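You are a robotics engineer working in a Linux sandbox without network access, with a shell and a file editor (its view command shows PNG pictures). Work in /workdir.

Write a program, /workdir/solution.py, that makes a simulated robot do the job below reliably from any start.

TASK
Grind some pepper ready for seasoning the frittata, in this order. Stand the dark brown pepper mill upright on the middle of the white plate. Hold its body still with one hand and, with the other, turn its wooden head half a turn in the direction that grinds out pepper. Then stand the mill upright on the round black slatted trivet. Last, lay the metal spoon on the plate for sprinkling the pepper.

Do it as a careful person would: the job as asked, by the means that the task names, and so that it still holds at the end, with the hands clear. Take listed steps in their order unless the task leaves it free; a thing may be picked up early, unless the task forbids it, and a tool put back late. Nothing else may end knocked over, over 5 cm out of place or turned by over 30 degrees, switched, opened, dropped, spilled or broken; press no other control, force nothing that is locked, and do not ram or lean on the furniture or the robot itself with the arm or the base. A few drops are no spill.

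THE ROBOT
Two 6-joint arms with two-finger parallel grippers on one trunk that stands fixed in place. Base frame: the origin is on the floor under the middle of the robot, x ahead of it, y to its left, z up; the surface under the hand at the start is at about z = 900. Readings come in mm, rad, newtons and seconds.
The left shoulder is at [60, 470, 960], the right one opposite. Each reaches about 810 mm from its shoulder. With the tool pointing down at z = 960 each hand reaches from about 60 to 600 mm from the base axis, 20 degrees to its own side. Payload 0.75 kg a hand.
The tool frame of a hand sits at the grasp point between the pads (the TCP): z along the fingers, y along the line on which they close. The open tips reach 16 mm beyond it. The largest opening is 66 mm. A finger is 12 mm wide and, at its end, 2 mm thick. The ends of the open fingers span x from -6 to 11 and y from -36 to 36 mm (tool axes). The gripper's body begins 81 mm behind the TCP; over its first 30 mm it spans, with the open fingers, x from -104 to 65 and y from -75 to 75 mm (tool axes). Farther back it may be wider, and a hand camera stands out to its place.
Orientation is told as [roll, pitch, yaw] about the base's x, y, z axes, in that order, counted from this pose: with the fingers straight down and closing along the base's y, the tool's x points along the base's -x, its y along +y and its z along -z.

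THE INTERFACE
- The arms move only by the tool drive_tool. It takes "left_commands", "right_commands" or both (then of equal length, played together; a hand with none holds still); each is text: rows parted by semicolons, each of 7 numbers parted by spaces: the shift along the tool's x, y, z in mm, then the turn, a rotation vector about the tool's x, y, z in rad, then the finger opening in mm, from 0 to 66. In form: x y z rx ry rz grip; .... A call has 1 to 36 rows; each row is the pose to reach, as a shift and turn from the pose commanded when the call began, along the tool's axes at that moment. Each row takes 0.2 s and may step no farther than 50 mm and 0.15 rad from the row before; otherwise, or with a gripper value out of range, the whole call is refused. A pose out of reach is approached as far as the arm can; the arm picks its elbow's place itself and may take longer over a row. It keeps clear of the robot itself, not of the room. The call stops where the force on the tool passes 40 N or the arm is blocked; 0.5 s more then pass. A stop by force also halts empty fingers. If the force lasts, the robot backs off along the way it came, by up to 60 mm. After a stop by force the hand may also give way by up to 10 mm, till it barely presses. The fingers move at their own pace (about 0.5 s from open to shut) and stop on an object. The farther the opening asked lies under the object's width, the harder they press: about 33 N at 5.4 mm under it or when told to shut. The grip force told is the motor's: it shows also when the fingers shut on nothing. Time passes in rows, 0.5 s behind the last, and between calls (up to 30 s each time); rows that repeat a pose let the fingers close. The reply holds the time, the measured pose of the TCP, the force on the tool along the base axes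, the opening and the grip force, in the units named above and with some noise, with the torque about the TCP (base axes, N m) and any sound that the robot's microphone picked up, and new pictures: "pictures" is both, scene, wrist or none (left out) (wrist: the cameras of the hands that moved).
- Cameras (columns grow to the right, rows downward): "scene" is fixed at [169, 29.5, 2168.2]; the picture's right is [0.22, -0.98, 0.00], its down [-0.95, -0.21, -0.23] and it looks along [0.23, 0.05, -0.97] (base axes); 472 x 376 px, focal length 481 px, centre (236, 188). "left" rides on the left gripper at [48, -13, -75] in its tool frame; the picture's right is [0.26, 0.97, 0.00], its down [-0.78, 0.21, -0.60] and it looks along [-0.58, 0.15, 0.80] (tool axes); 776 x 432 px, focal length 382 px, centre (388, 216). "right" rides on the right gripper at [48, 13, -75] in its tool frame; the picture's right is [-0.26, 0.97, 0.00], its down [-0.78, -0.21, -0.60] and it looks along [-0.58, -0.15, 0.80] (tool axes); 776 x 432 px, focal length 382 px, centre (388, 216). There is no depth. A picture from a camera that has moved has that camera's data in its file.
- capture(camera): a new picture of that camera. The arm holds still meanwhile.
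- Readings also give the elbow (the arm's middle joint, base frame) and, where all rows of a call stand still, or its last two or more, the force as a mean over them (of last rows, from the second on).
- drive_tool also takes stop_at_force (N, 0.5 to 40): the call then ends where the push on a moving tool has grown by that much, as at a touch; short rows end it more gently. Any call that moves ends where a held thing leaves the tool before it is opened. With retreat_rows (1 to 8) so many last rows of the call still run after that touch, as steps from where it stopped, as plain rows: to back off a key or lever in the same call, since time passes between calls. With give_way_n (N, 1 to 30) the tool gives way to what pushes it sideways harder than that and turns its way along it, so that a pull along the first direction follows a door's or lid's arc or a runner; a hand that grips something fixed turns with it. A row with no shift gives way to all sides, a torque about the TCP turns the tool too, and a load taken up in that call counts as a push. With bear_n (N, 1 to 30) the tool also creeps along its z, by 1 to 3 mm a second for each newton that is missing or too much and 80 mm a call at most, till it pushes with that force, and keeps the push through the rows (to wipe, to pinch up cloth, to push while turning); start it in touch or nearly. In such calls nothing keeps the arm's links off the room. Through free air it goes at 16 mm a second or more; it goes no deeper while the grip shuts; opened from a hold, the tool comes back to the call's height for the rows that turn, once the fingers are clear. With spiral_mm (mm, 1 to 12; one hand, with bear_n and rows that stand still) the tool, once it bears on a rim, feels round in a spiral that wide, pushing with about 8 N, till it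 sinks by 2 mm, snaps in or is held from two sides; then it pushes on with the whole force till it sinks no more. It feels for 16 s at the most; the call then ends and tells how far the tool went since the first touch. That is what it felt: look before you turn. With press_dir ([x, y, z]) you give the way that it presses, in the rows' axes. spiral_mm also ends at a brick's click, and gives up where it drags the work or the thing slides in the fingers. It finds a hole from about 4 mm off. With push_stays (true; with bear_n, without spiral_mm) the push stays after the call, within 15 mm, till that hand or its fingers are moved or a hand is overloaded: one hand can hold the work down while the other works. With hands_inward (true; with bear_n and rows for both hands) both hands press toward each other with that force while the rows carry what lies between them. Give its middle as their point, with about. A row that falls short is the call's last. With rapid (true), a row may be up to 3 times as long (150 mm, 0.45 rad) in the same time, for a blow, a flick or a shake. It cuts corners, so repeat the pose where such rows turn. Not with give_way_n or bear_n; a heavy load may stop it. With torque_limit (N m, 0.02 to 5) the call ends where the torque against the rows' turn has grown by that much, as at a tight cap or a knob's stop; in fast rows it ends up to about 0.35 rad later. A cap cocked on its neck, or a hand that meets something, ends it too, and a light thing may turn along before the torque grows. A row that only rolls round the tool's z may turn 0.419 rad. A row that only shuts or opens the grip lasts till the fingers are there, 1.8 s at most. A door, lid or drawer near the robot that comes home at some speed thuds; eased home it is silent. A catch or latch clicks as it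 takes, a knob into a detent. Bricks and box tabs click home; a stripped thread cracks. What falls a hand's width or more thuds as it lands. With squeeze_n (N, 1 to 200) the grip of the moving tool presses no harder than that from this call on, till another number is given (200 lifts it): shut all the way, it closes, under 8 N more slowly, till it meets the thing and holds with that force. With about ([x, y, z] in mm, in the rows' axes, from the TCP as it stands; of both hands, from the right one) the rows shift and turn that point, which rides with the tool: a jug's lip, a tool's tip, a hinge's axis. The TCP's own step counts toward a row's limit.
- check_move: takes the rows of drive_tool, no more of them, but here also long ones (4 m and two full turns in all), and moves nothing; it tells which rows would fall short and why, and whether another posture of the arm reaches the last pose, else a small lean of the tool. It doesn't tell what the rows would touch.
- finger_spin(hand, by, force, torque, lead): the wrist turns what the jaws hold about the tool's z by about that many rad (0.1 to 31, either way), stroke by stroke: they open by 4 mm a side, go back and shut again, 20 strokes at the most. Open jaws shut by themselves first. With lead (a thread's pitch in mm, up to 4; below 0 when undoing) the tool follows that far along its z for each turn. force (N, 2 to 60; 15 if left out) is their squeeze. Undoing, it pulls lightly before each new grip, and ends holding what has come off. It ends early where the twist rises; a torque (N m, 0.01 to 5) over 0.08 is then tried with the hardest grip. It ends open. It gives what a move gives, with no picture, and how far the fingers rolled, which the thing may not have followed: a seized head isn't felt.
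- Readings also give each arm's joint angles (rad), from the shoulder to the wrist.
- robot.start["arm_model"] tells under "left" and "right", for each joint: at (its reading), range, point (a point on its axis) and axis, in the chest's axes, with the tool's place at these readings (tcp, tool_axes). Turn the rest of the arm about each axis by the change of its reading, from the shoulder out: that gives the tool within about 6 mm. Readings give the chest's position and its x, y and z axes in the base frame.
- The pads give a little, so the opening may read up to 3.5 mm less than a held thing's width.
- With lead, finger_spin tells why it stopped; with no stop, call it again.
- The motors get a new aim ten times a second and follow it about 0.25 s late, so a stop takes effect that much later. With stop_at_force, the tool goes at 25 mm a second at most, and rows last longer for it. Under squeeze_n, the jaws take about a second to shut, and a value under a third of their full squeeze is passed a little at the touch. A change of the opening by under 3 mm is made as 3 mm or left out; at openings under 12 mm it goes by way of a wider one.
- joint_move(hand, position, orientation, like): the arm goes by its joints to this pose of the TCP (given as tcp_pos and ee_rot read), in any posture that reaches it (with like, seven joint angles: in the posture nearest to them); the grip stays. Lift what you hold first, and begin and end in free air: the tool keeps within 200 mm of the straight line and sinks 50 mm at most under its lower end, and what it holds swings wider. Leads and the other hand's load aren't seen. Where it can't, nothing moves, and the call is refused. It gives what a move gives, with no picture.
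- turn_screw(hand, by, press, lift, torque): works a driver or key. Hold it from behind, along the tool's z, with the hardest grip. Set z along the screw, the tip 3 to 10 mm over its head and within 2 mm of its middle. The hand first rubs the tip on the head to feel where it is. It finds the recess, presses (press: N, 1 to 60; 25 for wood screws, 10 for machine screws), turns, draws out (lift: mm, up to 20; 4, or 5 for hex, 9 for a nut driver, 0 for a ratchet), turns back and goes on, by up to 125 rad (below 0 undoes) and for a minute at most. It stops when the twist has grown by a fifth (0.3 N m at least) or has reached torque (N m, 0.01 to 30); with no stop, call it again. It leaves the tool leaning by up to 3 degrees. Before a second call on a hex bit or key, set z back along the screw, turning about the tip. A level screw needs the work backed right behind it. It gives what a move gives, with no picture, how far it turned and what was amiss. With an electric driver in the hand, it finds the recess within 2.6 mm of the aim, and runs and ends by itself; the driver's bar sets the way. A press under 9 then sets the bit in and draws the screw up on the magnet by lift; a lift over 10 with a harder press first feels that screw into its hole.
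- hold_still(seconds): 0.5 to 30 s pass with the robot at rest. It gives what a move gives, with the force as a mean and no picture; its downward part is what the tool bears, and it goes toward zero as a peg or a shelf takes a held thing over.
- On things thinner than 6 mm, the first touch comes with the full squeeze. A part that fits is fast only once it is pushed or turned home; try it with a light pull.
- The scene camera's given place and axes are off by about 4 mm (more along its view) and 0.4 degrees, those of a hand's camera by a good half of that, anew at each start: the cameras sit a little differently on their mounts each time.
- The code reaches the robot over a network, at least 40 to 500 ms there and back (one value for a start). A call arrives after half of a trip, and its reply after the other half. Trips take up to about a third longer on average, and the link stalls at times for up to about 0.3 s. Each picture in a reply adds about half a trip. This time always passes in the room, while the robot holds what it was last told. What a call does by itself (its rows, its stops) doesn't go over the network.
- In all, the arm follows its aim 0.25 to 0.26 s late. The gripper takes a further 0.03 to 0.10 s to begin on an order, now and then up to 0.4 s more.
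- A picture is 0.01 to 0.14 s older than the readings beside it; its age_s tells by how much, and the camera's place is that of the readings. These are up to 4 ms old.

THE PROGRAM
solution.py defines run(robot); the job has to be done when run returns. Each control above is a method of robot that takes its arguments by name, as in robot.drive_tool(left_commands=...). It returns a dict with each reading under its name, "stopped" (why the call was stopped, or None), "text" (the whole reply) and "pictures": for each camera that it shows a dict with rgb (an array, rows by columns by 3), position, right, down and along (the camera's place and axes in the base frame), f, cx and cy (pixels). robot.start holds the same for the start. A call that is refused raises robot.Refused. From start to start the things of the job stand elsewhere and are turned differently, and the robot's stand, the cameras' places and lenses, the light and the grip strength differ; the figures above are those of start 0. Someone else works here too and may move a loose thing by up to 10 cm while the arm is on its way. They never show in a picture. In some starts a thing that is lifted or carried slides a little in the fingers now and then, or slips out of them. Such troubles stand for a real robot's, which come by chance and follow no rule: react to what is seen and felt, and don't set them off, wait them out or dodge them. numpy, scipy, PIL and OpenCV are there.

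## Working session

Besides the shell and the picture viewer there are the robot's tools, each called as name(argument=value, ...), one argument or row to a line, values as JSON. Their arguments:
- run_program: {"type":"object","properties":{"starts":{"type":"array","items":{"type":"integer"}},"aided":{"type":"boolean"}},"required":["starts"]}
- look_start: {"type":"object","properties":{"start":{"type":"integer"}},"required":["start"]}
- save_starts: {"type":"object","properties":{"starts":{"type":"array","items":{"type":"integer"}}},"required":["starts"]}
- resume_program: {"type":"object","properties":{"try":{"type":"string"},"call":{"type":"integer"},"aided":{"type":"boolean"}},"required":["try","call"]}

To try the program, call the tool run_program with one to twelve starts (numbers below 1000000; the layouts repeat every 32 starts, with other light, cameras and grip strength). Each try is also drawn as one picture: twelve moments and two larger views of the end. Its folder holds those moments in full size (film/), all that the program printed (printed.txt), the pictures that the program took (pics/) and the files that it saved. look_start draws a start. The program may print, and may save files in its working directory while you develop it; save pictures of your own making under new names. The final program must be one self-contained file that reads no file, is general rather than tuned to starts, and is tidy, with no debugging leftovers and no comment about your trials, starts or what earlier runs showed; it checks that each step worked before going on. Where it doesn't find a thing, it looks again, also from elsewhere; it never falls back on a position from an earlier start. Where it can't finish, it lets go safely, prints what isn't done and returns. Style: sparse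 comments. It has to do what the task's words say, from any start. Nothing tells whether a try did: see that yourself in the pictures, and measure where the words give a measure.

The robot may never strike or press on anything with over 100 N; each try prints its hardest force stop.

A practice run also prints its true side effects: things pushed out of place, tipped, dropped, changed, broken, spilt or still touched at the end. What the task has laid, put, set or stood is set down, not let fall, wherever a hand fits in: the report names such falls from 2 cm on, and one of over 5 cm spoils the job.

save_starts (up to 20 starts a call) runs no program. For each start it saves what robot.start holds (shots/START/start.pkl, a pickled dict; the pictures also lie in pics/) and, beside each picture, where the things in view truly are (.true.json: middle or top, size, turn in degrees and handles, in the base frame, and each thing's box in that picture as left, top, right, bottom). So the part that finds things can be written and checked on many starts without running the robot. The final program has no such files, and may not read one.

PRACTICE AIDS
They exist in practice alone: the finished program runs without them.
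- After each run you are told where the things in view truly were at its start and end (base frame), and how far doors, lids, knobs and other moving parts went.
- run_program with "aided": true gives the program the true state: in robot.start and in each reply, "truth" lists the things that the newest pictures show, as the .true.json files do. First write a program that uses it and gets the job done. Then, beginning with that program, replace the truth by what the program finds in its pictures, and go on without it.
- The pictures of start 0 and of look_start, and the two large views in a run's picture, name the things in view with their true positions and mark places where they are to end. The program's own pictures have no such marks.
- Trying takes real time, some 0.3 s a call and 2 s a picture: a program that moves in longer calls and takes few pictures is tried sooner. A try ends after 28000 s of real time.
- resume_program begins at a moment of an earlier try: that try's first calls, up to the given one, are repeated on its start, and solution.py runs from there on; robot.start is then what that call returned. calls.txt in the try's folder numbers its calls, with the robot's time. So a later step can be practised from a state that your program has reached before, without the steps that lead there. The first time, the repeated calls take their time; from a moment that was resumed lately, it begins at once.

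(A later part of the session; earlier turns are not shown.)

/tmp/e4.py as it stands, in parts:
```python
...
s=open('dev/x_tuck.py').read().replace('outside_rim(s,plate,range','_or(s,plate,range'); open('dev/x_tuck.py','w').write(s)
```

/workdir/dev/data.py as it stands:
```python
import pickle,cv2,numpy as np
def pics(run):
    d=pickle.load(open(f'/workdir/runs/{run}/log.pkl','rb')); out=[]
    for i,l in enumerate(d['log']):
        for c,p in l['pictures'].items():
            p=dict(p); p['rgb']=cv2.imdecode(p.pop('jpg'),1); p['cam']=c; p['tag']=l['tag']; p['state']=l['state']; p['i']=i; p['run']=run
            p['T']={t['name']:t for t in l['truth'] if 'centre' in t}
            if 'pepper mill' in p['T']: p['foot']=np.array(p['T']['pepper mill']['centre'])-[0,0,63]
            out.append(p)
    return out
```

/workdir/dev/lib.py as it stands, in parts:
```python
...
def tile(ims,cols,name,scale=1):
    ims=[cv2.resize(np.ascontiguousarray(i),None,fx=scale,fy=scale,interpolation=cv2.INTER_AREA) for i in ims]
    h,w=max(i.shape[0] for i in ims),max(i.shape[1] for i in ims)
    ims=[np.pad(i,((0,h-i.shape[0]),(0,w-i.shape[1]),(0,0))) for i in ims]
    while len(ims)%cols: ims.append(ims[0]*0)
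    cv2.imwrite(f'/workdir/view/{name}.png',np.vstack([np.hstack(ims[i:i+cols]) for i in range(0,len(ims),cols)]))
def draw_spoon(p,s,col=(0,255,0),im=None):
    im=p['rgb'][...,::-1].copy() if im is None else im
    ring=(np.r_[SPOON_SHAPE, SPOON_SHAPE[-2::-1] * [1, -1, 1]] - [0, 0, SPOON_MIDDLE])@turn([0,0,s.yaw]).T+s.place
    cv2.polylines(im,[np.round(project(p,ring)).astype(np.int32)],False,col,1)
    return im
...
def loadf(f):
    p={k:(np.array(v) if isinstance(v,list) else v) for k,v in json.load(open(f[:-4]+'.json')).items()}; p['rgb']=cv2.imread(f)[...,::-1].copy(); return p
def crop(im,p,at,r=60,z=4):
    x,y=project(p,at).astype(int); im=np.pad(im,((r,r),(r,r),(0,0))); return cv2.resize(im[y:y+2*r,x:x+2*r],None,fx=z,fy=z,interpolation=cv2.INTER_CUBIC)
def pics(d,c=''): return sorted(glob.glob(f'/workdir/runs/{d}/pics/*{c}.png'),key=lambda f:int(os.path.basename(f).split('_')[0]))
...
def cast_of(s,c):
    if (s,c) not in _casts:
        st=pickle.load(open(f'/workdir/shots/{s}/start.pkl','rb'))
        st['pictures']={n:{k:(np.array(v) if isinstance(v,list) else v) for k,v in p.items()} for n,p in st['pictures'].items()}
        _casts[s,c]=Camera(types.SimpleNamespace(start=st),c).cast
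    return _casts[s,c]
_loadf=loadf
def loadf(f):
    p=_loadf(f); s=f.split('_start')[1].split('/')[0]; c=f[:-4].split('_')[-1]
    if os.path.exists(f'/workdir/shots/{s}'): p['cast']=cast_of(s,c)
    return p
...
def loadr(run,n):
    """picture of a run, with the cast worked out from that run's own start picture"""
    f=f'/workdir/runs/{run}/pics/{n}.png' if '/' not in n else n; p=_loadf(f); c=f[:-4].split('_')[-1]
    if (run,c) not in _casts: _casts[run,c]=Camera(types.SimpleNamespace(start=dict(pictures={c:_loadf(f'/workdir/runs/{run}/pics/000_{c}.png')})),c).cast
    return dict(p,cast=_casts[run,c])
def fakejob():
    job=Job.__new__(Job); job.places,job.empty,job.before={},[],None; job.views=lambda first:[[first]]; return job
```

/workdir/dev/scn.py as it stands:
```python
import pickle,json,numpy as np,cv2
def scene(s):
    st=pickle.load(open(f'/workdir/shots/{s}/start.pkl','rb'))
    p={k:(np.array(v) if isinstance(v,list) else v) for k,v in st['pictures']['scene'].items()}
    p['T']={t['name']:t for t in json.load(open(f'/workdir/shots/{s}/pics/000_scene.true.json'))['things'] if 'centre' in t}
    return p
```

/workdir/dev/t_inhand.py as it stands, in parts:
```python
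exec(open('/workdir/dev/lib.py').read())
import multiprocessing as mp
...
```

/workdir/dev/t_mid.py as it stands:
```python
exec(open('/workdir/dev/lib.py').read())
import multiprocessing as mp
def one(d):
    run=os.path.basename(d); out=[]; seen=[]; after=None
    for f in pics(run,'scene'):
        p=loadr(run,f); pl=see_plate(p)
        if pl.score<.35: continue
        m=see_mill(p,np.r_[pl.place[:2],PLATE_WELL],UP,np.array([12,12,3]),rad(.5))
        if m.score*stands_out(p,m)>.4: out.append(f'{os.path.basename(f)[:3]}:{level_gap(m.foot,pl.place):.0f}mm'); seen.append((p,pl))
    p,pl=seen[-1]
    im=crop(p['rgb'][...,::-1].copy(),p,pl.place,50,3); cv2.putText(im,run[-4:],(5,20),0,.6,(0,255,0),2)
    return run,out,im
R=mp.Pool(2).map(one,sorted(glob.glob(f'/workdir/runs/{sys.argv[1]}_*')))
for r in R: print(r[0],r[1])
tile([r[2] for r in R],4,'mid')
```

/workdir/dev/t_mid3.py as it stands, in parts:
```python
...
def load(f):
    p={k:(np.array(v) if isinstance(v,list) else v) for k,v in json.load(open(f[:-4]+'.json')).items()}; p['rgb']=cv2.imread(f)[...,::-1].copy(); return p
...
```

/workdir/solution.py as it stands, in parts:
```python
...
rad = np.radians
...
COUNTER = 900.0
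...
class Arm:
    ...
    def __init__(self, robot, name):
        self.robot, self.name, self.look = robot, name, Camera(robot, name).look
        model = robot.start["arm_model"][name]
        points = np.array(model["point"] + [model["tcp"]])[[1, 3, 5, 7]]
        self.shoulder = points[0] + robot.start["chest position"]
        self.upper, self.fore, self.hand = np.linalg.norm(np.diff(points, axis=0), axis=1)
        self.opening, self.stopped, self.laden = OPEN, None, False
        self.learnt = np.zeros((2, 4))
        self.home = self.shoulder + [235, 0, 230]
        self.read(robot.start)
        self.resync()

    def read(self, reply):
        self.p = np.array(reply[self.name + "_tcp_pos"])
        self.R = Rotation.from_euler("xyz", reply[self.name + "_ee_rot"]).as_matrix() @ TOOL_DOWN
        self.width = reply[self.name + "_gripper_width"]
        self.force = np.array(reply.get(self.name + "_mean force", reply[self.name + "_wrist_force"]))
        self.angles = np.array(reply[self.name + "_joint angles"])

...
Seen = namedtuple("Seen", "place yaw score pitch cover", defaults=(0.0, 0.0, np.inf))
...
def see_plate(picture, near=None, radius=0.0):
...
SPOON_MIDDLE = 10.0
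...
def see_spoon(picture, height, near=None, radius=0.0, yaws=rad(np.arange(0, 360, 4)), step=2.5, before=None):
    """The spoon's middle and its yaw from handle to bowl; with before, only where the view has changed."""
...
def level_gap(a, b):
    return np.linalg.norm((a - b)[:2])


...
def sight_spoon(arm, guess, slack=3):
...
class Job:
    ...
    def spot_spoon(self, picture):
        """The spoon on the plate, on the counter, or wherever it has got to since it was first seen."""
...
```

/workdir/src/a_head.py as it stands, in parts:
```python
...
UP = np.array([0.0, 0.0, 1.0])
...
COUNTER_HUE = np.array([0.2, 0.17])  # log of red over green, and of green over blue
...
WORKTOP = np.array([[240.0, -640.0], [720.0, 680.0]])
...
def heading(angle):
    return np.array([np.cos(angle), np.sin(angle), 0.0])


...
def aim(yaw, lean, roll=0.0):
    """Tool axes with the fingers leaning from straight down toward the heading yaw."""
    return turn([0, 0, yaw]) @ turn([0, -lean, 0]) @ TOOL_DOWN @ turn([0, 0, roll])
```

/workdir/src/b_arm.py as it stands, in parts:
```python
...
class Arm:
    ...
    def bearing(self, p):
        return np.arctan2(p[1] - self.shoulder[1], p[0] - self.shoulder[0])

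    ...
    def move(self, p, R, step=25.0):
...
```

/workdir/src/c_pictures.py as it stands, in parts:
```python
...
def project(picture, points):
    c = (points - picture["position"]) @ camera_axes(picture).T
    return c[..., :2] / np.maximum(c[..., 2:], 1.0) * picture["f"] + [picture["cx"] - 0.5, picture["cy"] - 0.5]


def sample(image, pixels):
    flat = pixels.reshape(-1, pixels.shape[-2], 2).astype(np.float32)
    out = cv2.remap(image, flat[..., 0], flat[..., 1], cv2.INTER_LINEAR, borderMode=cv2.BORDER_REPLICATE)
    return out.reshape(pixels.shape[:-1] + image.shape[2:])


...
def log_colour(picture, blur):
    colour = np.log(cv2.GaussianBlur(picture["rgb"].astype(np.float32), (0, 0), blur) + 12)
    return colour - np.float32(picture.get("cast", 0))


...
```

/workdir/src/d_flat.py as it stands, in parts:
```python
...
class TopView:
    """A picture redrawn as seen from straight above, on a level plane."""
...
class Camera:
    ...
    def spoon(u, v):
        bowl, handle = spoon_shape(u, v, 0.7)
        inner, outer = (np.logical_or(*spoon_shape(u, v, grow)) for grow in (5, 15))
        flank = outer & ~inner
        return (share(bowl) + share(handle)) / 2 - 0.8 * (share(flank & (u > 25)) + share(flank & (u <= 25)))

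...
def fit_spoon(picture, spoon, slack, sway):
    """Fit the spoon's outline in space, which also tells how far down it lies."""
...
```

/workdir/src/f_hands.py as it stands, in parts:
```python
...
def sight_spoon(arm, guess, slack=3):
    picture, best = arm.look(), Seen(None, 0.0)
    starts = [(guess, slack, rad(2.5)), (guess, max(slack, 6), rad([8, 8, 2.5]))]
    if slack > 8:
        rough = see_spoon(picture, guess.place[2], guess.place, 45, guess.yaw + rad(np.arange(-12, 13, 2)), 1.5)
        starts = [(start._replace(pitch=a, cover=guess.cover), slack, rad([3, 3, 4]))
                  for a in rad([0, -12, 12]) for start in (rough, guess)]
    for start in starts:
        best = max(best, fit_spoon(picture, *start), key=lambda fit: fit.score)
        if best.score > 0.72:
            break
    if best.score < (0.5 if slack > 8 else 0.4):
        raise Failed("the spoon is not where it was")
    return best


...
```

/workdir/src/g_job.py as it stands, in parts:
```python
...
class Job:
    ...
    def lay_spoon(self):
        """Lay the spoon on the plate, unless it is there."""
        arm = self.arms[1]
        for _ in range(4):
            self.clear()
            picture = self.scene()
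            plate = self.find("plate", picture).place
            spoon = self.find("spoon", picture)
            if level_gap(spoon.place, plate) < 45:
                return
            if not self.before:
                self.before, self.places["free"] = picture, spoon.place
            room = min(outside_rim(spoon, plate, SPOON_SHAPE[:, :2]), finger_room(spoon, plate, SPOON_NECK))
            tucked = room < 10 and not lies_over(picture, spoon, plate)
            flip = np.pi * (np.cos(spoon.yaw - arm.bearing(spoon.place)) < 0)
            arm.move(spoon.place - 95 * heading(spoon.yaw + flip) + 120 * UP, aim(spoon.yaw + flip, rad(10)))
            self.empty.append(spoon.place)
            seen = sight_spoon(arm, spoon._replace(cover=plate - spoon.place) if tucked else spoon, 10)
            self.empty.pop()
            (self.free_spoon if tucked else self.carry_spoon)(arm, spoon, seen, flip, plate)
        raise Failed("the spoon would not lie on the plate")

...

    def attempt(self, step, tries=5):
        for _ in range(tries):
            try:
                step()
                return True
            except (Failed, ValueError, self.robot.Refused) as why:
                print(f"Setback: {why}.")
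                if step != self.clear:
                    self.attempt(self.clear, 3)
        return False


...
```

```bash
cd /workdir && cat > /tmp/e.py <<'E'
exec(open('/workdir/dev/lib.py').read())
n=lambda f:int(os.path.basename(f).split('_')[0])
run='047_start1052'; print([os.path.basename(f)[:-4] for f in pics(run) if n(f)>125])
ims=[]
for f in pics(run):
    if n(f)<135: continue
    p=loadr(run,f)
    if 'scene' in f:
        sp=see_spoon(p,COUNTER+SPOON_MIDDLE); print('  ',n(f),sp.place,round(np.degrees(sp.yaw)),round(sp.score,2))
    else:
        print('      ',n(f),p['position']); im=cv2.resize(p['rgb'][...,::-1],(310,172),interpolation=cv2.INTER_AREA); cv2.putText(im,f'{n(f)}',(5,20),0,.6,(0,255,0),2); ims.append(im)
tile(ims,4,'a')
f=[f for f in pics(run,'scene') if n(f)>135][0]; p=loadr(run,f)
sp=see_spoon(p,COUNTER+SPOON_MIDDLE)
cv2.imwrite('/workdir/view/b.png',cv2.resize(draw_spoon(p,sp),None,fx=2,fy=2,interpolation=cv2.INTER_CUBIC))
E
python3 /tmp/e.py; grep -n "^def see_spoon" -A48 solution.py
```

```text
['138_left', '139_scene', '144_scene', '147_scene', '152_right', '157_scene', '160_scene', '164_right', '170_scene', '173_scene', '177_left', '180_left', '182_right', '184_right', '186_right', '189_right', '191_right', '193_right', '195_right', '217_scene', '220_scene', '224_left', '226_left', '228_right', '231_right', '233_right', '235_right', '237_right', '239_right', '241_right', '263_scene', '266_scene', '270_left', '272_left', '274_right', '276_right', '279_right', '281_right', '283_right']
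       138 [ 181.   406.8 1169.2]
   139 [ 314.4 -237.2  910. ] 44 0.37
   144 [ 316.1 -238.1  910. ] 220 0.39
   147 [ 315.3 -237.8  910. ] 44 0.42
       152 [ 194.1 -337.5 1097.5]
   157 [ 313.7 -238.1  910. ] 216 0.4
   160 [ 315.1 -237.8  910. ] 44 0.4
       164 [ 197.7 -335.8 1096.3]
   170 [ 314.3 -237.1  910. ] 44 0.38
   173 [ 315.  -237.7  910. ] 44 0.43
       177 [ 183.1  328.7 1265.9]
       180 [ 245.6  458.8 1264.2]
       182 [ 182.2 -327.3 1265. ]
       184 [ 247.3 -457.6 1263.6]
       186 [ 247.5 -212.3 1095.7]
       189 [ 227.3 -223.9 1043.5]
       191 [ 214.7 -135.  1015.9]
       193 [ 214.2 -145.5 1016.1]
       195 [ 212.4 -148.7 1015.9]
   217 [ 313.5 -238.   910. ] 216 0.4
   220 [ 315.1 -237.7  910. ] 44 0.42
       224 [ 184.5  329.2 1266.6]
       226 [ 246.3  456.2 1267.2]
       228 [ 181.  -329.1 1262.5]
       231 [ 249.8 -457.4 1263.4]
       233 [ 247.1 -218.3 1094.3]
       235 [ 227.3 -240.3 1043.6]
       237 [ 225.9 -158.9 1019.5]
       239 [ 223.3 -159.4 1019. ]
       241 [ 217.6 -159.3 1017. ]
   263 [ 314.6 -237.4  910. ] 44 0.41
   266 [ 315.  -237.5  910. ] 44 0.42
       270 [ 181.6  328.3 1264.8]
       272 [ 245.2  458.  1266.3]
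       274 [ 184.9 -329.9 1266.4]
       276 [ 247.1 -457.9 1265. ]
       279 [ 237.  -208.8 1094.2]
       281 [ 198.4 -222.4 1046.7]
       283 [ 194.1 -131.5 1014.1]
485:def see_spoon(picture, height, near=None, radius=0.0, yaws=rad(np.arange(0, 360, 4)), step=2.5, before=None):
486-    """The spoon's middle and its yaw from handle to bowl; with before, only where the view has changed."""
487-    view = TopView(picture, height, near, radius, step)
488-    ground = cv2.medianBlur((view.colour * 45).astype(np.uint8), int(30 / step) * 2 + 1) / np.float32(45)
489-    odd = view.blur(view.colour - view.blur(ground, 3), 1.2)
490-    odd = np.dstack([odd.mean(-1), odd[..., 0] - odd[..., 1]])
491-    front = view.allowed & view.shown & (view.points[..., 0] < view.points[view.allowed, 0].mean() + 30)
492-    if not front.any():
493-        return Seen(near, yaws[0], 0.0)
494-    grain = np.maximum(1.5 * np.median(abs(odd[front]), axis=0), [0.03, 0.012])
495-    unlike = np.clip((np.linalg.norm(odd / grain, axis=-1) - 1.8) / 3, 0, 1)
496-    if before:
497-        change = view.blur(view.colour - TopView(before, height, near, radius, step).colour, 1.2)
498-        unlike = np.minimum(unlike, ramp(np.linalg.norm(change - np.median(change[front], axis=0), axis=-1), 0.1, 0.25))
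499-    elif near is None:
500-        tint = ground - np.median(ground[front], axis=0)
501-        unlike[(abs(tint[..., 0] - tint[..., 2]) > 0.2) | (abs(tint.mean(-1)) > 0.7)] = 1
502-        unlike[view.points[..., 0] < WORKTOP[0, 0]] *= 0.4
503-
504-    def spoon(u, v):
505-        bowl, handle = spoon_shape(u, v, 0.7)
506-        inner, outer = (np.logical_or(*spoon_shape(u, v, grow)) for grow in (5, 15))
507-        flank = outer & ~inner
508-        return (share(bowl) + share(handle)) / 2 - 0.8 * (share(flank & (u > 25)) + share(flank & (u <= 25)))
509-
510-    return view.match(unlike, spoon, 112, yaws)
511-
512-
513-def fit_spoon(picture, spoon, slack, sway):
514-    """Fit the spoon's outline in space, which also tells how far down it lies."""
515-    ring = np.r_[SPOON_SHAPE, SPOON_SHAPE[-2::-1] * [1, -1, 1]] - [0, 0, SPOON_MIDDLE]
516-    ring = resample(ring, np.linalg.norm(np.diff(ring, axis=0), axis=1) * np.where(ring[1:, 0] > 30, 2, 1), 2.65)
517-    lie = turn([0, 0, spoon.yaw]) @ turn([0, -spoon.pitch, 0])
518-    ring = ring @ lie.T
519-    bare = np.linalg.norm(ring - spoon.cover, axis=1) > PLATE_RADIUS
520-
521-    def outline(middle, R):
522-        points = middle + ring @ R.T
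523-        return points[bare], unit(np.cross(np.gradient(points, axis=0), points - picture["position"]))[bare]
524-
525-    colour = log_colour(picture, 1.2)
526-    points, normals = outline(spoon.place, np.eye(3))
527-    around = sample(colour, project(picture, points + 25 * normals)[None])[0]
528-    ground = cv2.medianBlur((colour * 45).astype(np.uint8), 151) / 45
529-    odd = colour - np.array([np.broadcast_to(np.median(around, axis=0), ground.shape), ground])
530-    shiny = ramp(np.hypot(odd.mean(-1) / 0.5, (odd[..., 0] - odd[..., 1]) / 0.15).min(0), 0.7, 1.4).astype(np.float32)
531-    middle, R, score = fit_outline(picture, outline, shiny, spoon.place, spoon.place, slack, sway)
532-    x, y, z = R @ lie[:, 0]
533-    return Seen(middle, np.arctan2(y, x), float(score), np.arcsin(z), spoon.cover)
```

View /workdir/view/b.png

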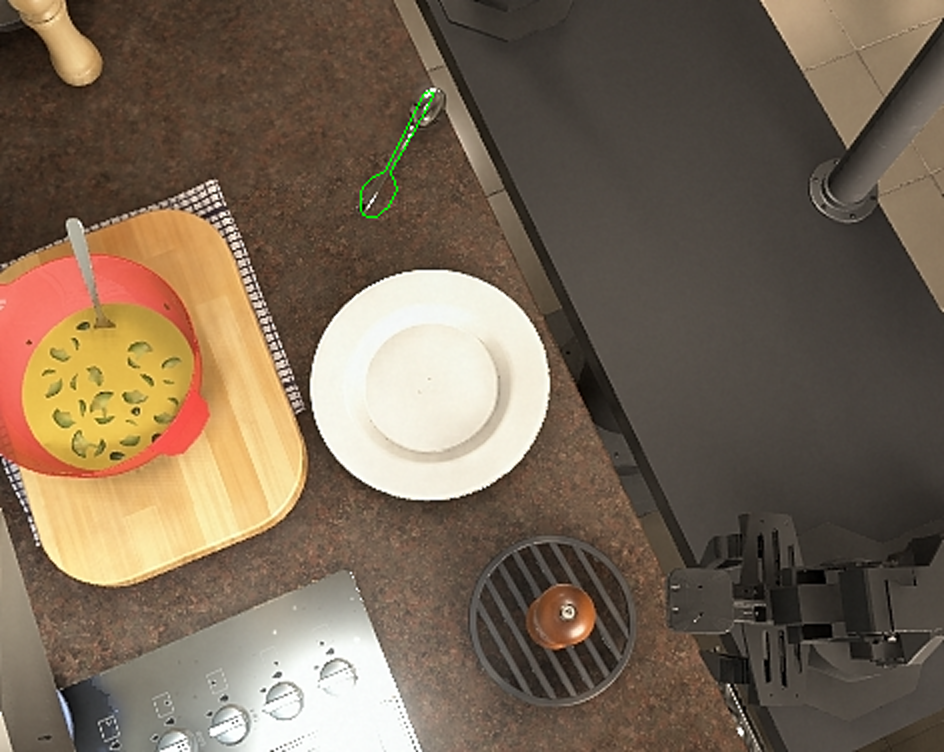

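View /workdir/view/a.png

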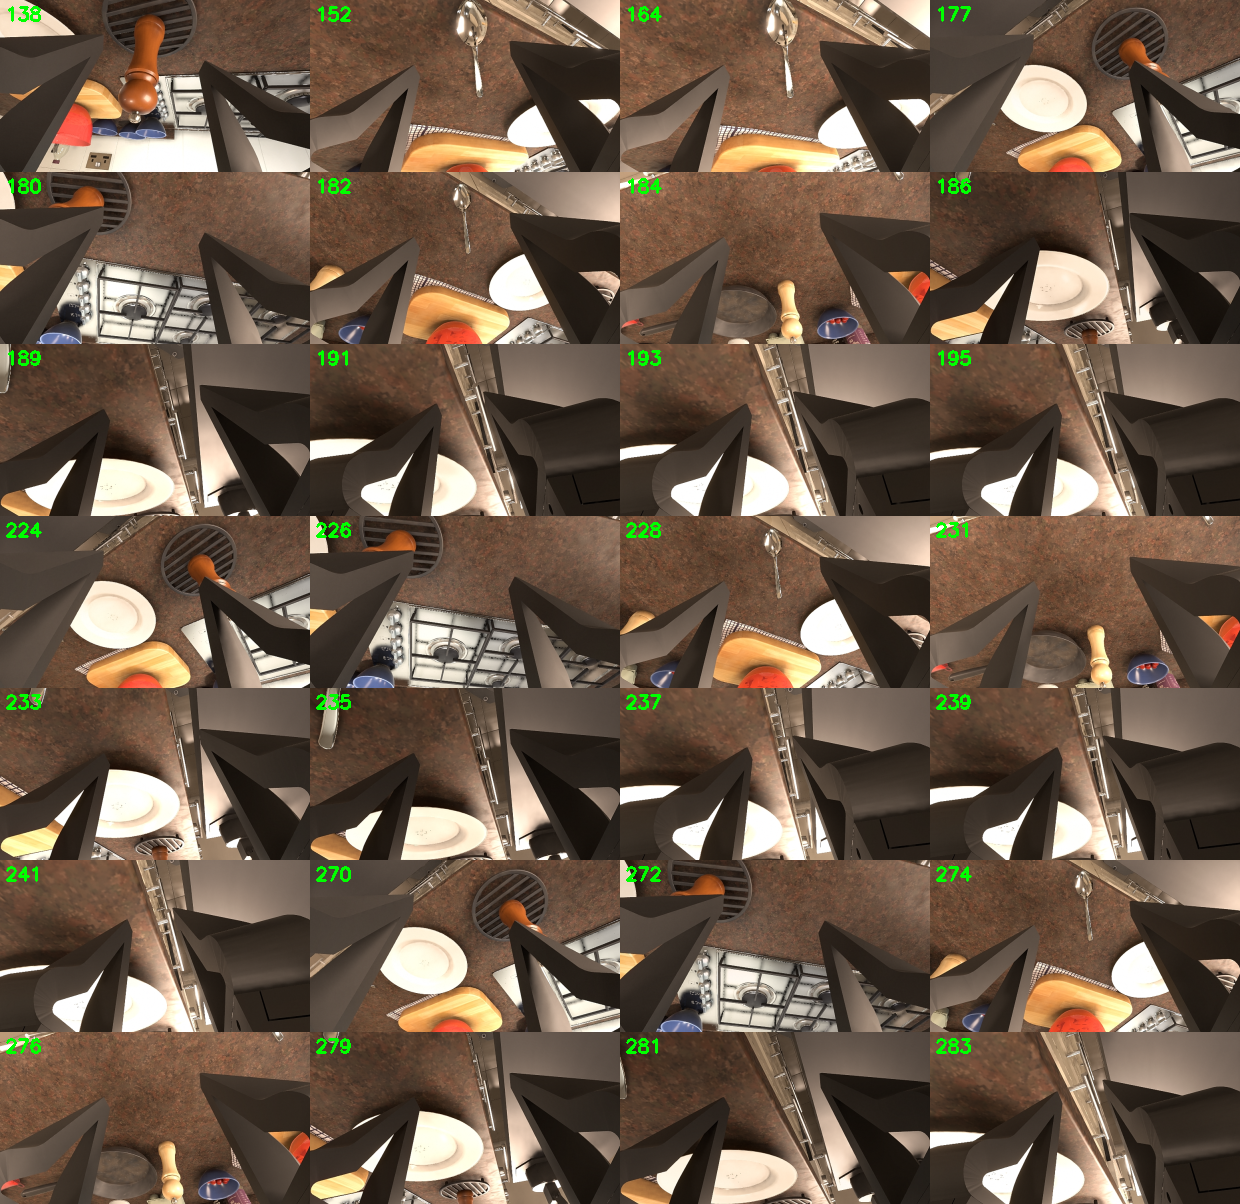

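```bash
cd /workdir && cat > /tmp/f.py <<'E'
exec(open('/workdir/dev/lib.py').read())
run='047_start1052'
S=lambda s:f'{s.place} yaw {np.degrees(s.yaw)%360:.0f} pitch {np.degrees(s.pitch):.0f} s{s.score:.2f}' if s.place is not None else 'none'
job=fakejob(); job.places['plate']=see_plate(loadr(run,'147_scene')).place
g=job.spot_spoon(loadr(run,'147_scene')); print('scene',S(g))
job.before,job.places['free']=loadr(run,'147_scene'),g.place
def sight(n,guess,slack):
    p=loadr(run,n)
    try: return sight_spoon(types.SimpleNamespace(look=lambda:p),guess,slack)
    except Failed: return Seen(None,0)
for n in ('152_right','164_right'):
    print(n,S(sight(n,g,10)),'| reversed',S(sight(n,g._replace(yaw=g.yaw+np.pi),10)))
    p=loadr(run,n)
    for d in (0,np.pi): print('    rough',S(see_spoon(p,g.place[2],g.place,45,g.yaw+d+rad(np.arange(-12,13,2)),1.5)))
F=[]
for n in ('177_left','180_left','182_right','184_right','224_left','228_right','231_right','274_right','276_right'):
    f=job.spot_spoon(loadr(run,n)); print(n,S(f)); F.append(f)
ims=[]
g=max(F[:4],key=lambda f:f.score if level_gap(f.place if f.place is not None else g.place,g.place)>20 else 0)
for n,sl in (('186_right',10),('189_right',6),('191_right',3),('193_right',3)):
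    g=sight(n,g,sl); print(n,S(g))
    if g.place is None: break
    ims.append(draw_spoon(loadr(run,n),g))
tile(ims,2,'a',.6)
E
python3 /tmp/f.py; sed -n 466,484p solution.py
```

```text
scene [ 315.3 -237.8  910. ] yaw 44 pitch 0 s0.42
152_right none | reversed [ 310.9 -242.7  909.1] yaw 218 pitch -0 s0.90
    rough [ 310.4 -245.1  910. ] yaw 44 pitch 0 s0.35
    rough [ 310.2 -243.4  910. ] yaw 218 pitch 0 s0.66
164_right none | reversed [ 310.9 -242.9  909.1] yaw 218 pitch -0 s0.89
    rough [ 308.9 -246.3  910. ] yaw 46 pitch 0 s0.36
    rough [ 310.4 -243.6  910. ] yaw 218 pitch 0 s0.65
177_left [253.9 -55.2 910. ] yaw 272 pitch 0 s0.58
180_left [452.1 152.4 910. ] yaw 160 pitch 0 s0.41
182_right [ 314.5 -247.1  910. ] yaw 216 pitch 0 s0.49
184_right none
224_left [256.1 -62.1 910. ] yaw 272 pitch 0 s0.58
228_right [336.2 117.6 920. ] yaw 160 pitch 0 s0.23
231_right none
274_right [407.3 108.3 920. ] yaw 60 pitch 0 s0.27
276_right none
186_right [233.  -63.9 909.1] yaw 273 pitch 14 s0.50
189_right [225.9 -63.5 905.6] yaw 270 pitch 15 s0.46
191_right [225.3 -72.3 903.2] yaw 270 pitch 20 s0.71
193_right [224.6 -77.1 904.9] yaw 270 pitch 19 s0.65

    return view.match(bars, slats, 98, rad(np.arange(0, 180, 5)))


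SPOON_MIDDLE = 10.0

# Along the spoon from its middle toward its bowl: half its width, and its height as it lies.
SPOON_SHAPE = np.array([
    (-94.5, 0, 2.5), (-93.5, 3, 2.5), (-90, 5.3, 2.2), (-78, 5.9, 1.7), (-55, 5.5, 3), (-26, 4.6, 8), (-3, 3.8, 12),
    (15, 3.1, 15.5), (24, 3, 16.3), (32, 3.8, 14.5), (35, 7.5, 13.5), (40, 12.5, 13), (48, 17.2, 12.8),
    (55, 19.2, 12.6), (62, 19.5, 12.5), (72, 18, 12.4), (81, 15, 12.2), (89, 10.5, 12), (93.5, 5, 12), (94.5, 0, 12)])


def spoon_shape(u, v, grow):
    inside = (abs(u) < 94.5 + grow) & (abs(v) < np.interp(u, *SPOON_SHAPE.T[:2]) + grow)
    bowl = np.hypot((u - 63) / (31 + grow), v / (19.5 + grow)) < 1
    return bowl, inside & ~bowl
```

View /workdir/view/a.png

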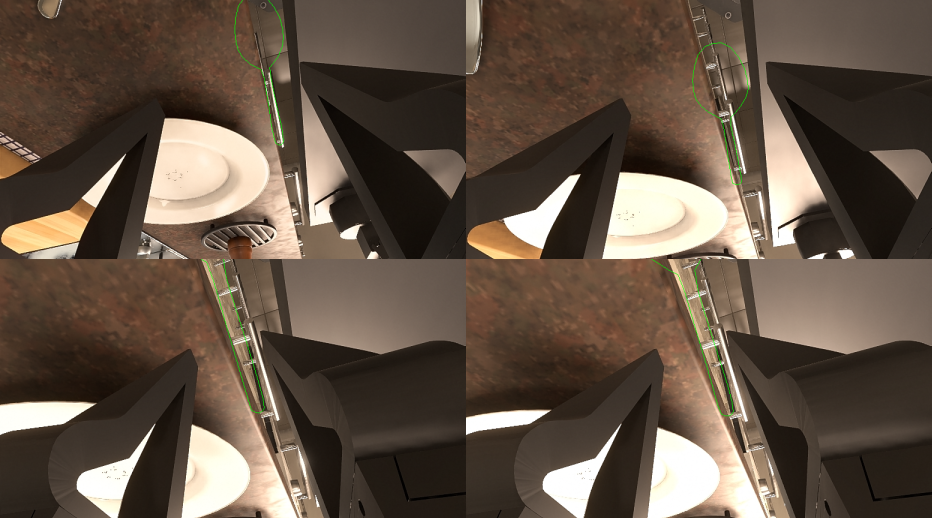

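```bash
cd /workdir && cat > dev/t_edge.py <<'E'
exec(open('/workdir/dev/lib.py').read())
import multiprocessing as mp
TRUE={}
for s in range(32):
    t=json.load(open(f'/workdir/shots/{s}/pics/'+[f for f in os.listdir(f'/workdir/shots/{s}/pics') if 'scene.true' in f][0]))
    TRUE[s]=t
if __name__=='__main__' and len(sys.argv)<2: print(json.dumps(TRUE[28])[:700]); print(sorted(map(int,os.listdir('/workdir/shots'))))
E
python3 dev/t_edge.py
cat > /tmp/g.py <<'E'
exec(open('/workdir/dev/lib.py').read())
grab={}
m0=TopView.match
def m(self,feature,*a): grab['f']=feature*self.shown; grab['v']=self; return m0(self,feature,*a)
TopView.match=m
ims=[]
for run,n in (('047_start1052','144_scene'),('044_start1020','003_scene'),('047_start1052','182_right'),('047_start1052','177_left')):
    p=loadr(run,n); s=see_spoon(p,910.); v=grab['v']; print(s)
    k=(slice(20,180),slice(120,330))
    c=np.clip(np.exp(v.colour)-12,0,255).astype(np.uint8)[...,::-1]; f=cv2.cvtColor((grab['f']*255).astype(np.uint8),cv2.COLOR_GRAY2BGR)
    f[60,::4]=c[60,::4]=(0,255,0)
    ims+=[c[k],f[k]]
tile(ims,4,'a',1.5)
E
python3 /tmp/g.py
```

```text
{"time_s": 0.0, "things": [{"name": "pepper mill", "centre": [592.0, 68.0, 1001.0], "size": [57.0, 57.0, 126.0], "yaw": -90.0, "tilt": 0, "foot_top_z": [938.0, 1064.0], "box": [305, 135, 333, 166]}, {"name": "dinner plate", "centre": [385.0, 50.0, 912.0], "size": [270.0, 266.0, 25.0], "yaw": -90.0, "tilt": 0, "foot_top_z": [900.0, 925.0], "box": [209, 158, 308, 254]}, {"name": "pepper mill head", "centre": [592.0, 68.0, 1090.0], "handles": [[592.0, 68.0, 1094.0]], "moves": "turns", "axis": [0.0, 0.0, -1.0], "pivot": [592.0, 68.0, 1093.0], "now": 0.0, "shut_open": [0.0, 360.0], "box": [314, 123, 337, 147]}, {"name": "trivet", "top": [365.0, 342.0, 918.0], "size":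 [122.0, 122.0], "yaw": 96.0},
[0, 1, 2, 3, 4, 5, 6, 7, 8, 9, 10, 11, 12, 13, 14, 15, 16, 17, 18, 19, 20, 21, 22, 23, 24, 25, 26, 27, 28, 29, 30, 31, 32, 33, 34, 35, 36, 37, 38, 39, 40, 41, 42, 43, 44, 45, 46, 47, 48, 49, 50, 51, 52, 53, 54, 55, 56, 57, 58, 59, 60, 61, 62, 63, 67, 72, 78, 83, 99, 104, 110, 115, 214, 216, 218, 219, 220, 300, 301, 302, 303, 304, 305, 306, 307, 308, 309, 310, 311, 312, 313, 314, 400, 401, 402, 403, 404, 405, 406, 407, 408, 409, 410, 411, 412, 413, 414, 415, 416, 417, 418, 419, 420, 421, 422, 423, 424, 425, 426, 427, 428, 429, 430, 431, 432, 433, 434, 435, 436, 437, 438, 439, 440, 441, 442, 443, 444, 445, 446, 447, 448, 449, 450, 451, 452, 453, 454, 455, 456, 457, 458, 459]
Seen(place=array([ 316.1, -238.1,  910. ]), yaw=np.float64(3.839724354387525), score=0.3869967460632324, pitch=0.0, cover=inf)
Seen(place=array([ 310.7, -245.5,  910. ]), yaw=np.float64(3.7699111843077517), score=0.5759846568107605, pitch=0.0, cover=inf)
Seen(place=array([ 314.5, -247.1,  910. ]), yaw=np.float64(3.7699111843077517), score=0.49431005120277405, pitch=0.0, cover=inf)
Seen(place=array([253.9, -55.2, 910. ]), yaw=np.float64(4.747295565424577), score=0.5848652720451355, pitch=0.0, cover=inf)
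```

View /workdir/view/a.png

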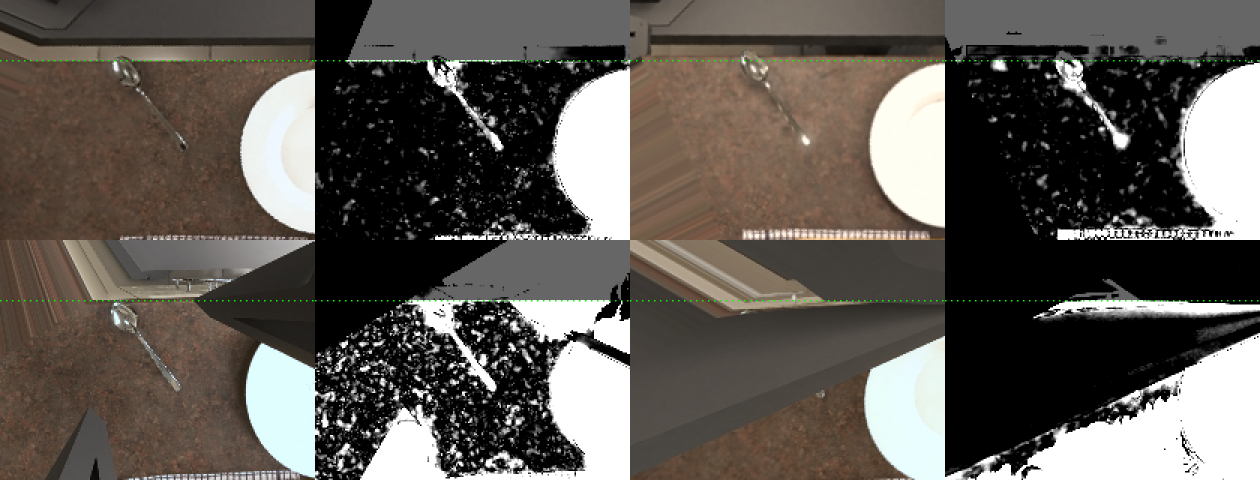

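```bash
cd /workdir && cat > dev/t_spoonfilm.py <<'E'
exec(open('/workdir/dev/lib.py').read())
n=lambda f:int(os.path.basename(f).split('_')[0])
run,lo=sys.argv[1],int(sys.argv[2]); ims=[]
at=see_plate(loadr(run,'003_scene')).place+[0,-150,0]
for f in pics(run):
    if lo<=n(f):
        p=loadr(run,f); im=p['rgb'][...,::-1].copy()
        im=cv2.resize(crop(im,p,at,85,4),(200,200),interpolation=cv2.INTER_AREA) if 'scene' in f else cv2.resize(im[:,150:-150],(220,200),interpolation=cv2.INTER_AREA)
        cv2.putText(im,f'{n(f)}',(5,20),0,.6,(0,255,0),2); ims.append(im)
tile(ims,6,'a')
E
python3 dev/t_spoonfilm.py 047_start1049 135; python3 dev/t_mid.py 047; python3 dev/t_inhand3.py 047
```

```text
047_start1048 ['022:12mm', '039:4mm', '103:3mm']
047_start1049 ['024:9mm', '041:17mm', '061:8mm', '078:3mm', '147:1mm']
047_start1050 ['039:10mm', '104:14mm']
047_start1051 ['024:14mm', '041:5mm', '110:8mm']
047_start1052 ['038:4mm', '104:7mm']
047_start1053 ['022:6mm', '039:8mm', '104:11mm']
047_start1054 ['024:9mm', '041:1mm', '105:5mm']
047_start1055 ['040:5mm', '110:9mm']
047_start1056 ['021:9mm', '038:6mm', '103:5mm']
047_start1057 ['022:15mm', '039:3mm', '101:3mm']
047_start1059 ['022:12mm', '042:4mm', '108:5mm']
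047_start1064 ['021:16mm', '039:4mm', '102:1mm']
25 cpu/carry 0.65
047_start1048 120 [h   78 pitch   61 side  -0 s0.81] [h   78 pitch   61 side  -0 s0.78] [h   87 pitch   61 side  -0 s0.76]
047_start1056 120 [h   80 pitch   61 side   0 s0.74] [h   93 pitch   67 side   1 s0.68] [h   92 pitch   66 side   1 s0.87]
047_start1057 022 [h   78 pitch   61 side   0 s0.84] [h   88 pitch   60 side  -0 s0.81] [h   87 pitch   61 side   0 s0.75]
047_start1059 127 [h   79 pitch   62 side  -0 s0.77] [h   79 pitch   61 side  -0 s0.74] [h   98 pitch   77 side   0 s0.70]
```

View /workdir/view/a.png

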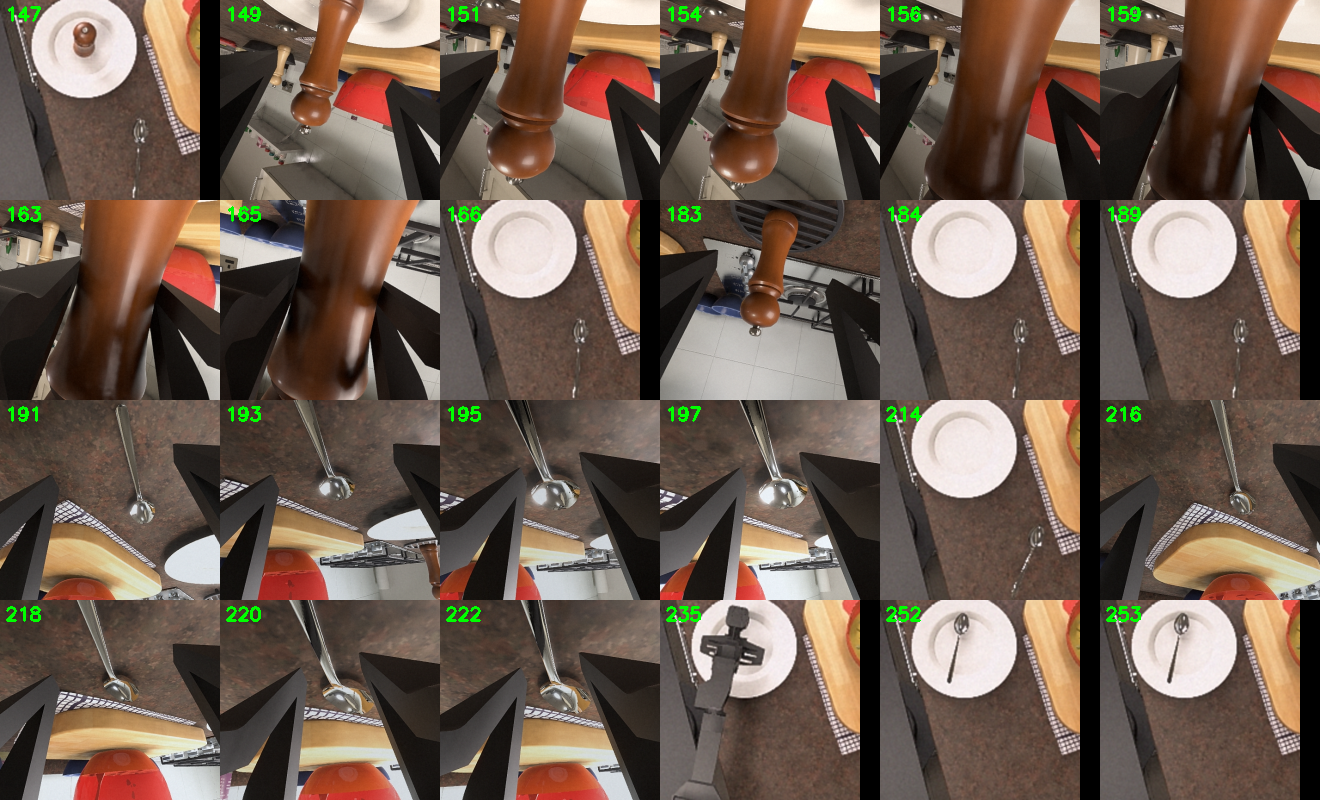

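```bash
cd /workdir && cat > dev/t_edge.py <<'E'
exec(open('/workdir/dev/lib.py').read())
import multiprocessing as mp
def truth(s):
    d=f'/workdir/shots/{int(s)%32}/pics/'; t=json.load(open(d+[f for f in os.listdir(d) if 'scene.true' in f][0]))
    t=[x for x in t['things'] if x['name']=='spoon'][0]; return np.array(t['centre']),rad(t['yaw'])
def one(job):
    s,c=job; P,yaw=truth(s)
    p=loadf(f'/workdir/shots/{s}/pics/000_{c}.png'); f=see_spoon(p,910.)
    if f.place is None: return s,c,0,999,0,None
    return s,c,f.score,level_gap(f.place,P),np.cos(f.yaw-yaw),f.place
J=[(s,c) for s in sorted(os.listdir('/workdir/shots'),key=int) for c in ('scene','right','left')]
A=mp.Pool(2).map(one,J); pickle.dump(A,open(f'/tmp/edge_{sys.argv[1]}.pkl','wb'))
for c in ('scene','right','left'):
    B=[a for a in A if a[1]==c]; hit=[a for a in B if a[3]<40]; bad=[a for a in B if a[3]>=40]
    print(c,len(B),'hits',len(hit),'>0.4:',sum(a[2]>.4 for a in hit),'reversed',sum(a[4]<0 for a in hit),'lowest',[(a[0],round(a[2],2)) for a in sorted(hit,key=lambda a:a[2])[:5]])
    print('   false>0.4:',sum(a[2]>.4 for a in bad),[(a[0],round(a[2],2),a[5][:2].round().tolist()) for a in sorted(bad,key=lambda a:-a[2])[:5]])
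E
time python3 dev/t_edge.py old
python3 - <<'E'
exec(open('/workdir/dev/lib.py').read())
H=[]
for s in sorted(os.listdir('/workdir/shots'),key=int)[::2]:
    for c in ('right','left'):
        p=loadf(f'/workdir/shots/{s}/pics/000_{c}.png'); L=log_colour(p,6); h=L[...,0]-L[...,2]
        pts=((330,60),(330,680)) ; cpx=project(p,np.array([[[330,-560 if c=='right' else 600,900.]]]))
        H.append([h[330,60],h[330,700],h[250,650],float(sample(h,cpx)[0,0])])
print(np.percentile(H,[0,5,50,95,100],axis=0).round(2)*100)
E
```

```text
multiprocessing.pool.RemoteTraceback: 
"""
Traceback (most recent call last):
  File "/workdir/dev/t_edge.py", line 8, in one
    p=loadf(f'/workdir/shots/{s}/pics/000_{c}.png'); f=see_spoon(p,910.)
  File "<string>", line 37, in loadf
IndexError: list index out of range
"""

The above exception was the direct cause of the following exception:

Traceback (most recent call last):
  File "/workdir/dev/t_edge.py", line 12, in <module>
    A=mp.Pool(2).map(one,J); pickle.dump(A,open(f'/tmp/edge_{sys.argv[1]}.pkl','wb'))
IndexError: list index out of range

real	0m0.363s
user	0m0.502s
sys	0m0.059s
Traceback (most recent call last):
  File "<stdin>", line 5, in <module>
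  File "<string>", line 37, in loadf
IndexError: list index out of range
```

```bash
cd /workdir && cat >> dev/lib.py <<'E'
def shot(s,c): return dict(_loadf(f'/workdir/shots/{s}/pics/000_{c}.png'),cast=cast_of(s,c))
E
ls shots/300/pics; sed -i "s#loadf(f'/workdir/shots/{s}/pics/000_{c}.png')#shot(s,c)#" dev/t_edge.py; time python3 dev/t_edge.py old
python3 - <<'E'
exec(open('/workdir/dev/lib.py').read())
H=[]
for s in sorted(os.listdir('/workdir/shots'),key=int)[::2]:
    c='right'; p=shot(s,c); L=log_colour(p,6); h=L[...,0]-L[...,2]
    cpx=project(p,np.array([[[330,-560,900.]]]))
    H.append([h[330,60],h[330,700],h[250,650],float(sample(h,cpx)[0,0])])
print(np.percentile(H,[0,5,50,95,100],axis=0).round(2)*100)
E
```

```text
000_left.json
000_left.png
000_left.true.json
000_right.json
000_right.png
000_right.true.json
000_scene.json
000_scene.png
000_scene.true.json
scene 152 hits 152 >0.4: 152 reversed 0 lowest [('60', 0.47), ('412', 0.47), ('304', 0.51), ('444', 0.53), ('309', 0.53)]
   false>0.4: 0 []
right 152 hits 46 >0.4: 39 reversed 1 lowest [('1', 0.22), ('431', 0.23), ('447', 0.29), ('426', 0.31), ('10', 0.39)]
   false>0.4: 17 [('220', 0.54, [716.0, -291.0]), ('67', 0.52, [624.0, -127.0]), ('401', 0.5, [699.0, -381.0]), ('439', 0.49, [682.0, -307.0]), ('4', 0.48, [705.0, -449.0])]
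left 152 hits 0 >0.4: 0 reversed 0 lowest []
   false>0.4: 11 [('428', 0.5, [602.0, 174.0]), ('32', 0.49, [616.0, 173.0]), ('34', 0.45, [722.0, 102.0]), ('304', 0.44, [718.0, 113.0]), ('420', 0.44, [690.0, 130.0])]
[[-9. -1.  1. 33.]
 [-5.  1.  3. 33.]
 [ 6.  9.  8. 36.]
 [11. 13. 13. 39.]
 [12. 16. 14. 41.]]
real	2m54.193s
user	5m36.893s
sys	0m3.520s
```

```bash
cd /workdir && python3 - <<'E'
def sub(f,a,b):
    s=open(f).read(); assert s.count(a)==1,(f,a); open(f,'w').write(s.replace(a,b))
sub('src/d_flat.py','''view.points[view.allowed, 0].mean() + 30)
    if not front.any():
''','''view.points[view.allowed, 0].mean() + 30)
    if near is None:
        front &= abs(ground[..., 0] - ground[..., 2] - COUNTER_HUE.sum()) < 0.15
    if not front.any():
''')
sub('src/f_hands.py','''        rough = see_spoon(picture, guess.place[2], guess.place, 45, guess.yaw + rad(np.arange(-12, 13, 2)), 1.5)
        starts = [(start._replace(pitch=a, cover=guess.cover), slack, rad([3, 3, 4]))
                  for a in rad([0, -12, 12]) for start in (rough, guess)]
    for start in starts:
        best = max(best, fit_spoon(picture, *start), key=lambda fit: fit.score)
        if best.score > 0.72:
''','''        # From afar, the spoon's two ends can be taken for each other.
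        rough, reverse = (see_spoon(picture, guess.place[2], guess.place, 45, yaw + rad(np.arange(-12, 13, 2)), 1.5)
                          for yaw in (guess.yaw, guess.yaw + np.pi))
        starts = [(start._replace(pitch=a, cover=guess.cover), slack, rad([3, 3, 4]))
                  for a in rad([0, -12, 12]) for start in (rough, guess)]
        starts.append((reverse._replace(cover=guess.cover), slack, rad([3, 3, 4])))
    for start in starts:
        fit = fit_spoon(picture, *start)
        if fit.score > best.score and fit.place[0] > WORKTOP[0, 0]:
            best = fit
        if best.score > 0.72:
''')
sub('src/g_job.py','''            flip = np.pi * (np.cos(spoon.yaw - arm.bearing(spoon.place)) < 0)
            arm.move(spoon.place - 95 * heading(spoon.yaw + flip) + 120 * UP, aim(spoon.yaw + flip, rad(10)))
''','''            ahead = spoon.yaw + np.pi * (np.cos(spoon.yaw - arm.bearing(spoon.place)) < 0)
            arm.move(spoon.place - 95 * heading(ahead) + 120 * UP, aim(ahead, rad(10)))
''')
sub('src/g_job.py','''            (self.free_spoon if tucked else self.carry_spoon)(arm, spoon, seen, flip, plate)
''','''            flip = np.pi * (np.cos(seen.yaw - ahead) < 0)
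            (self.free_spoon if tucked else self.carry_spoon)(arm, spoon._replace(yaw=ahead + flip), seen, flip, plate)
''')
sub('src/g_job.py','def attempt(self, step, tries=5):','def attempt(self, step, tries=7):')
E
python3 /tmp/f.py; python3 dev/t_edge.py new
```

```text
scene [ 315.1 -237.6  910. ] yaw 44 pitch 0 s0.39
152_right [ 310.9 -242.7  909.1] yaw 218 pitch -0 s0.90 | reversed [ 310.9 -242.7  909.1] yaw 218 pitch -0 s0.90
    rough [ 307.4 -247.9  910. ] yaw 44 pitch 0 s0.35
    rough [ 310.4 -243.5  910. ] yaw 218 pitch 0 s0.66
164_right [ 310.8 -243.   909.3] yaw 218 pitch -1 s0.90 | reversed [ 310.8 -243.   909.3] yaw 218 pitch -1 s0.90
    rough [ 309.2 -246.7  910. ] yaw 44 pitch 0 s0.37
    rough [ 310.6 -243.7  910. ] yaw 218 pitch 0 s0.66
177_left [321.2 -21.8 920. ] yaw 292 pitch 0 s0.37
180_left [452.  152.1 910. ] yaw 160 pitch 0 s0.38
182_right [ 314.1 -247.2  910. ] yaw 216 pitch 0 s0.63
184_right none
224_left [321.2 -12.9 920. ] yaw 292 pitch 0 s0.34
228_right [ 314.4 -247.5  910. ] yaw 216 pitch 0 s0.64
231_right none
274_right [ 314.5 -247.6  910. ] yaw 216 pitch 0 s0.64
276_right none
186_right none
scene 152 hits 152 >0.4: 152 reversed 0 lowest [('60', 0.41), ('412', 0.45), ('304', 0.45), ('430', 0.47), ('432', 0.52)]
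   false>0.4: 0 []
right 152 hits 45 >0.4: 41 reversed 0 lowest [('1', 0.21), ('426', 0.31), ('10', 0.38), ('42', 0.38), ('312', 0.44)]
   false>0.4: 22 [('219', 0.54, [704.0, -511.0]), ('220', 0.54, [716.0, -291.0]), ('44', 0.51, [687.0, -488.0]), ('62', 0.51, [711.0, -504.0]), ('27', 0.46, [707.0, -517.0])]
left 152 hits 0 >0.4: 0 reversed 0 lowest []
   false>0.4: 6 [('18', 0.45, [544.0, 223.0]), ('447', 0.44, [701.0, 277.0]), ('26', 0.43, [454.0, 174.0]), ('20', 0.42, [472.0, 169.0]), ('10', 0.41, [717.0, 97.0])]Traceback (most recent call last):
  File "/tmp/f.py", line 24, in <module>
    tile(ims,2,'a',.6)
    ~~~~^^^^^^^^^^^^^^
  File "<string>", line 12, in tile
ValueError: max() iterable argument is empty
```

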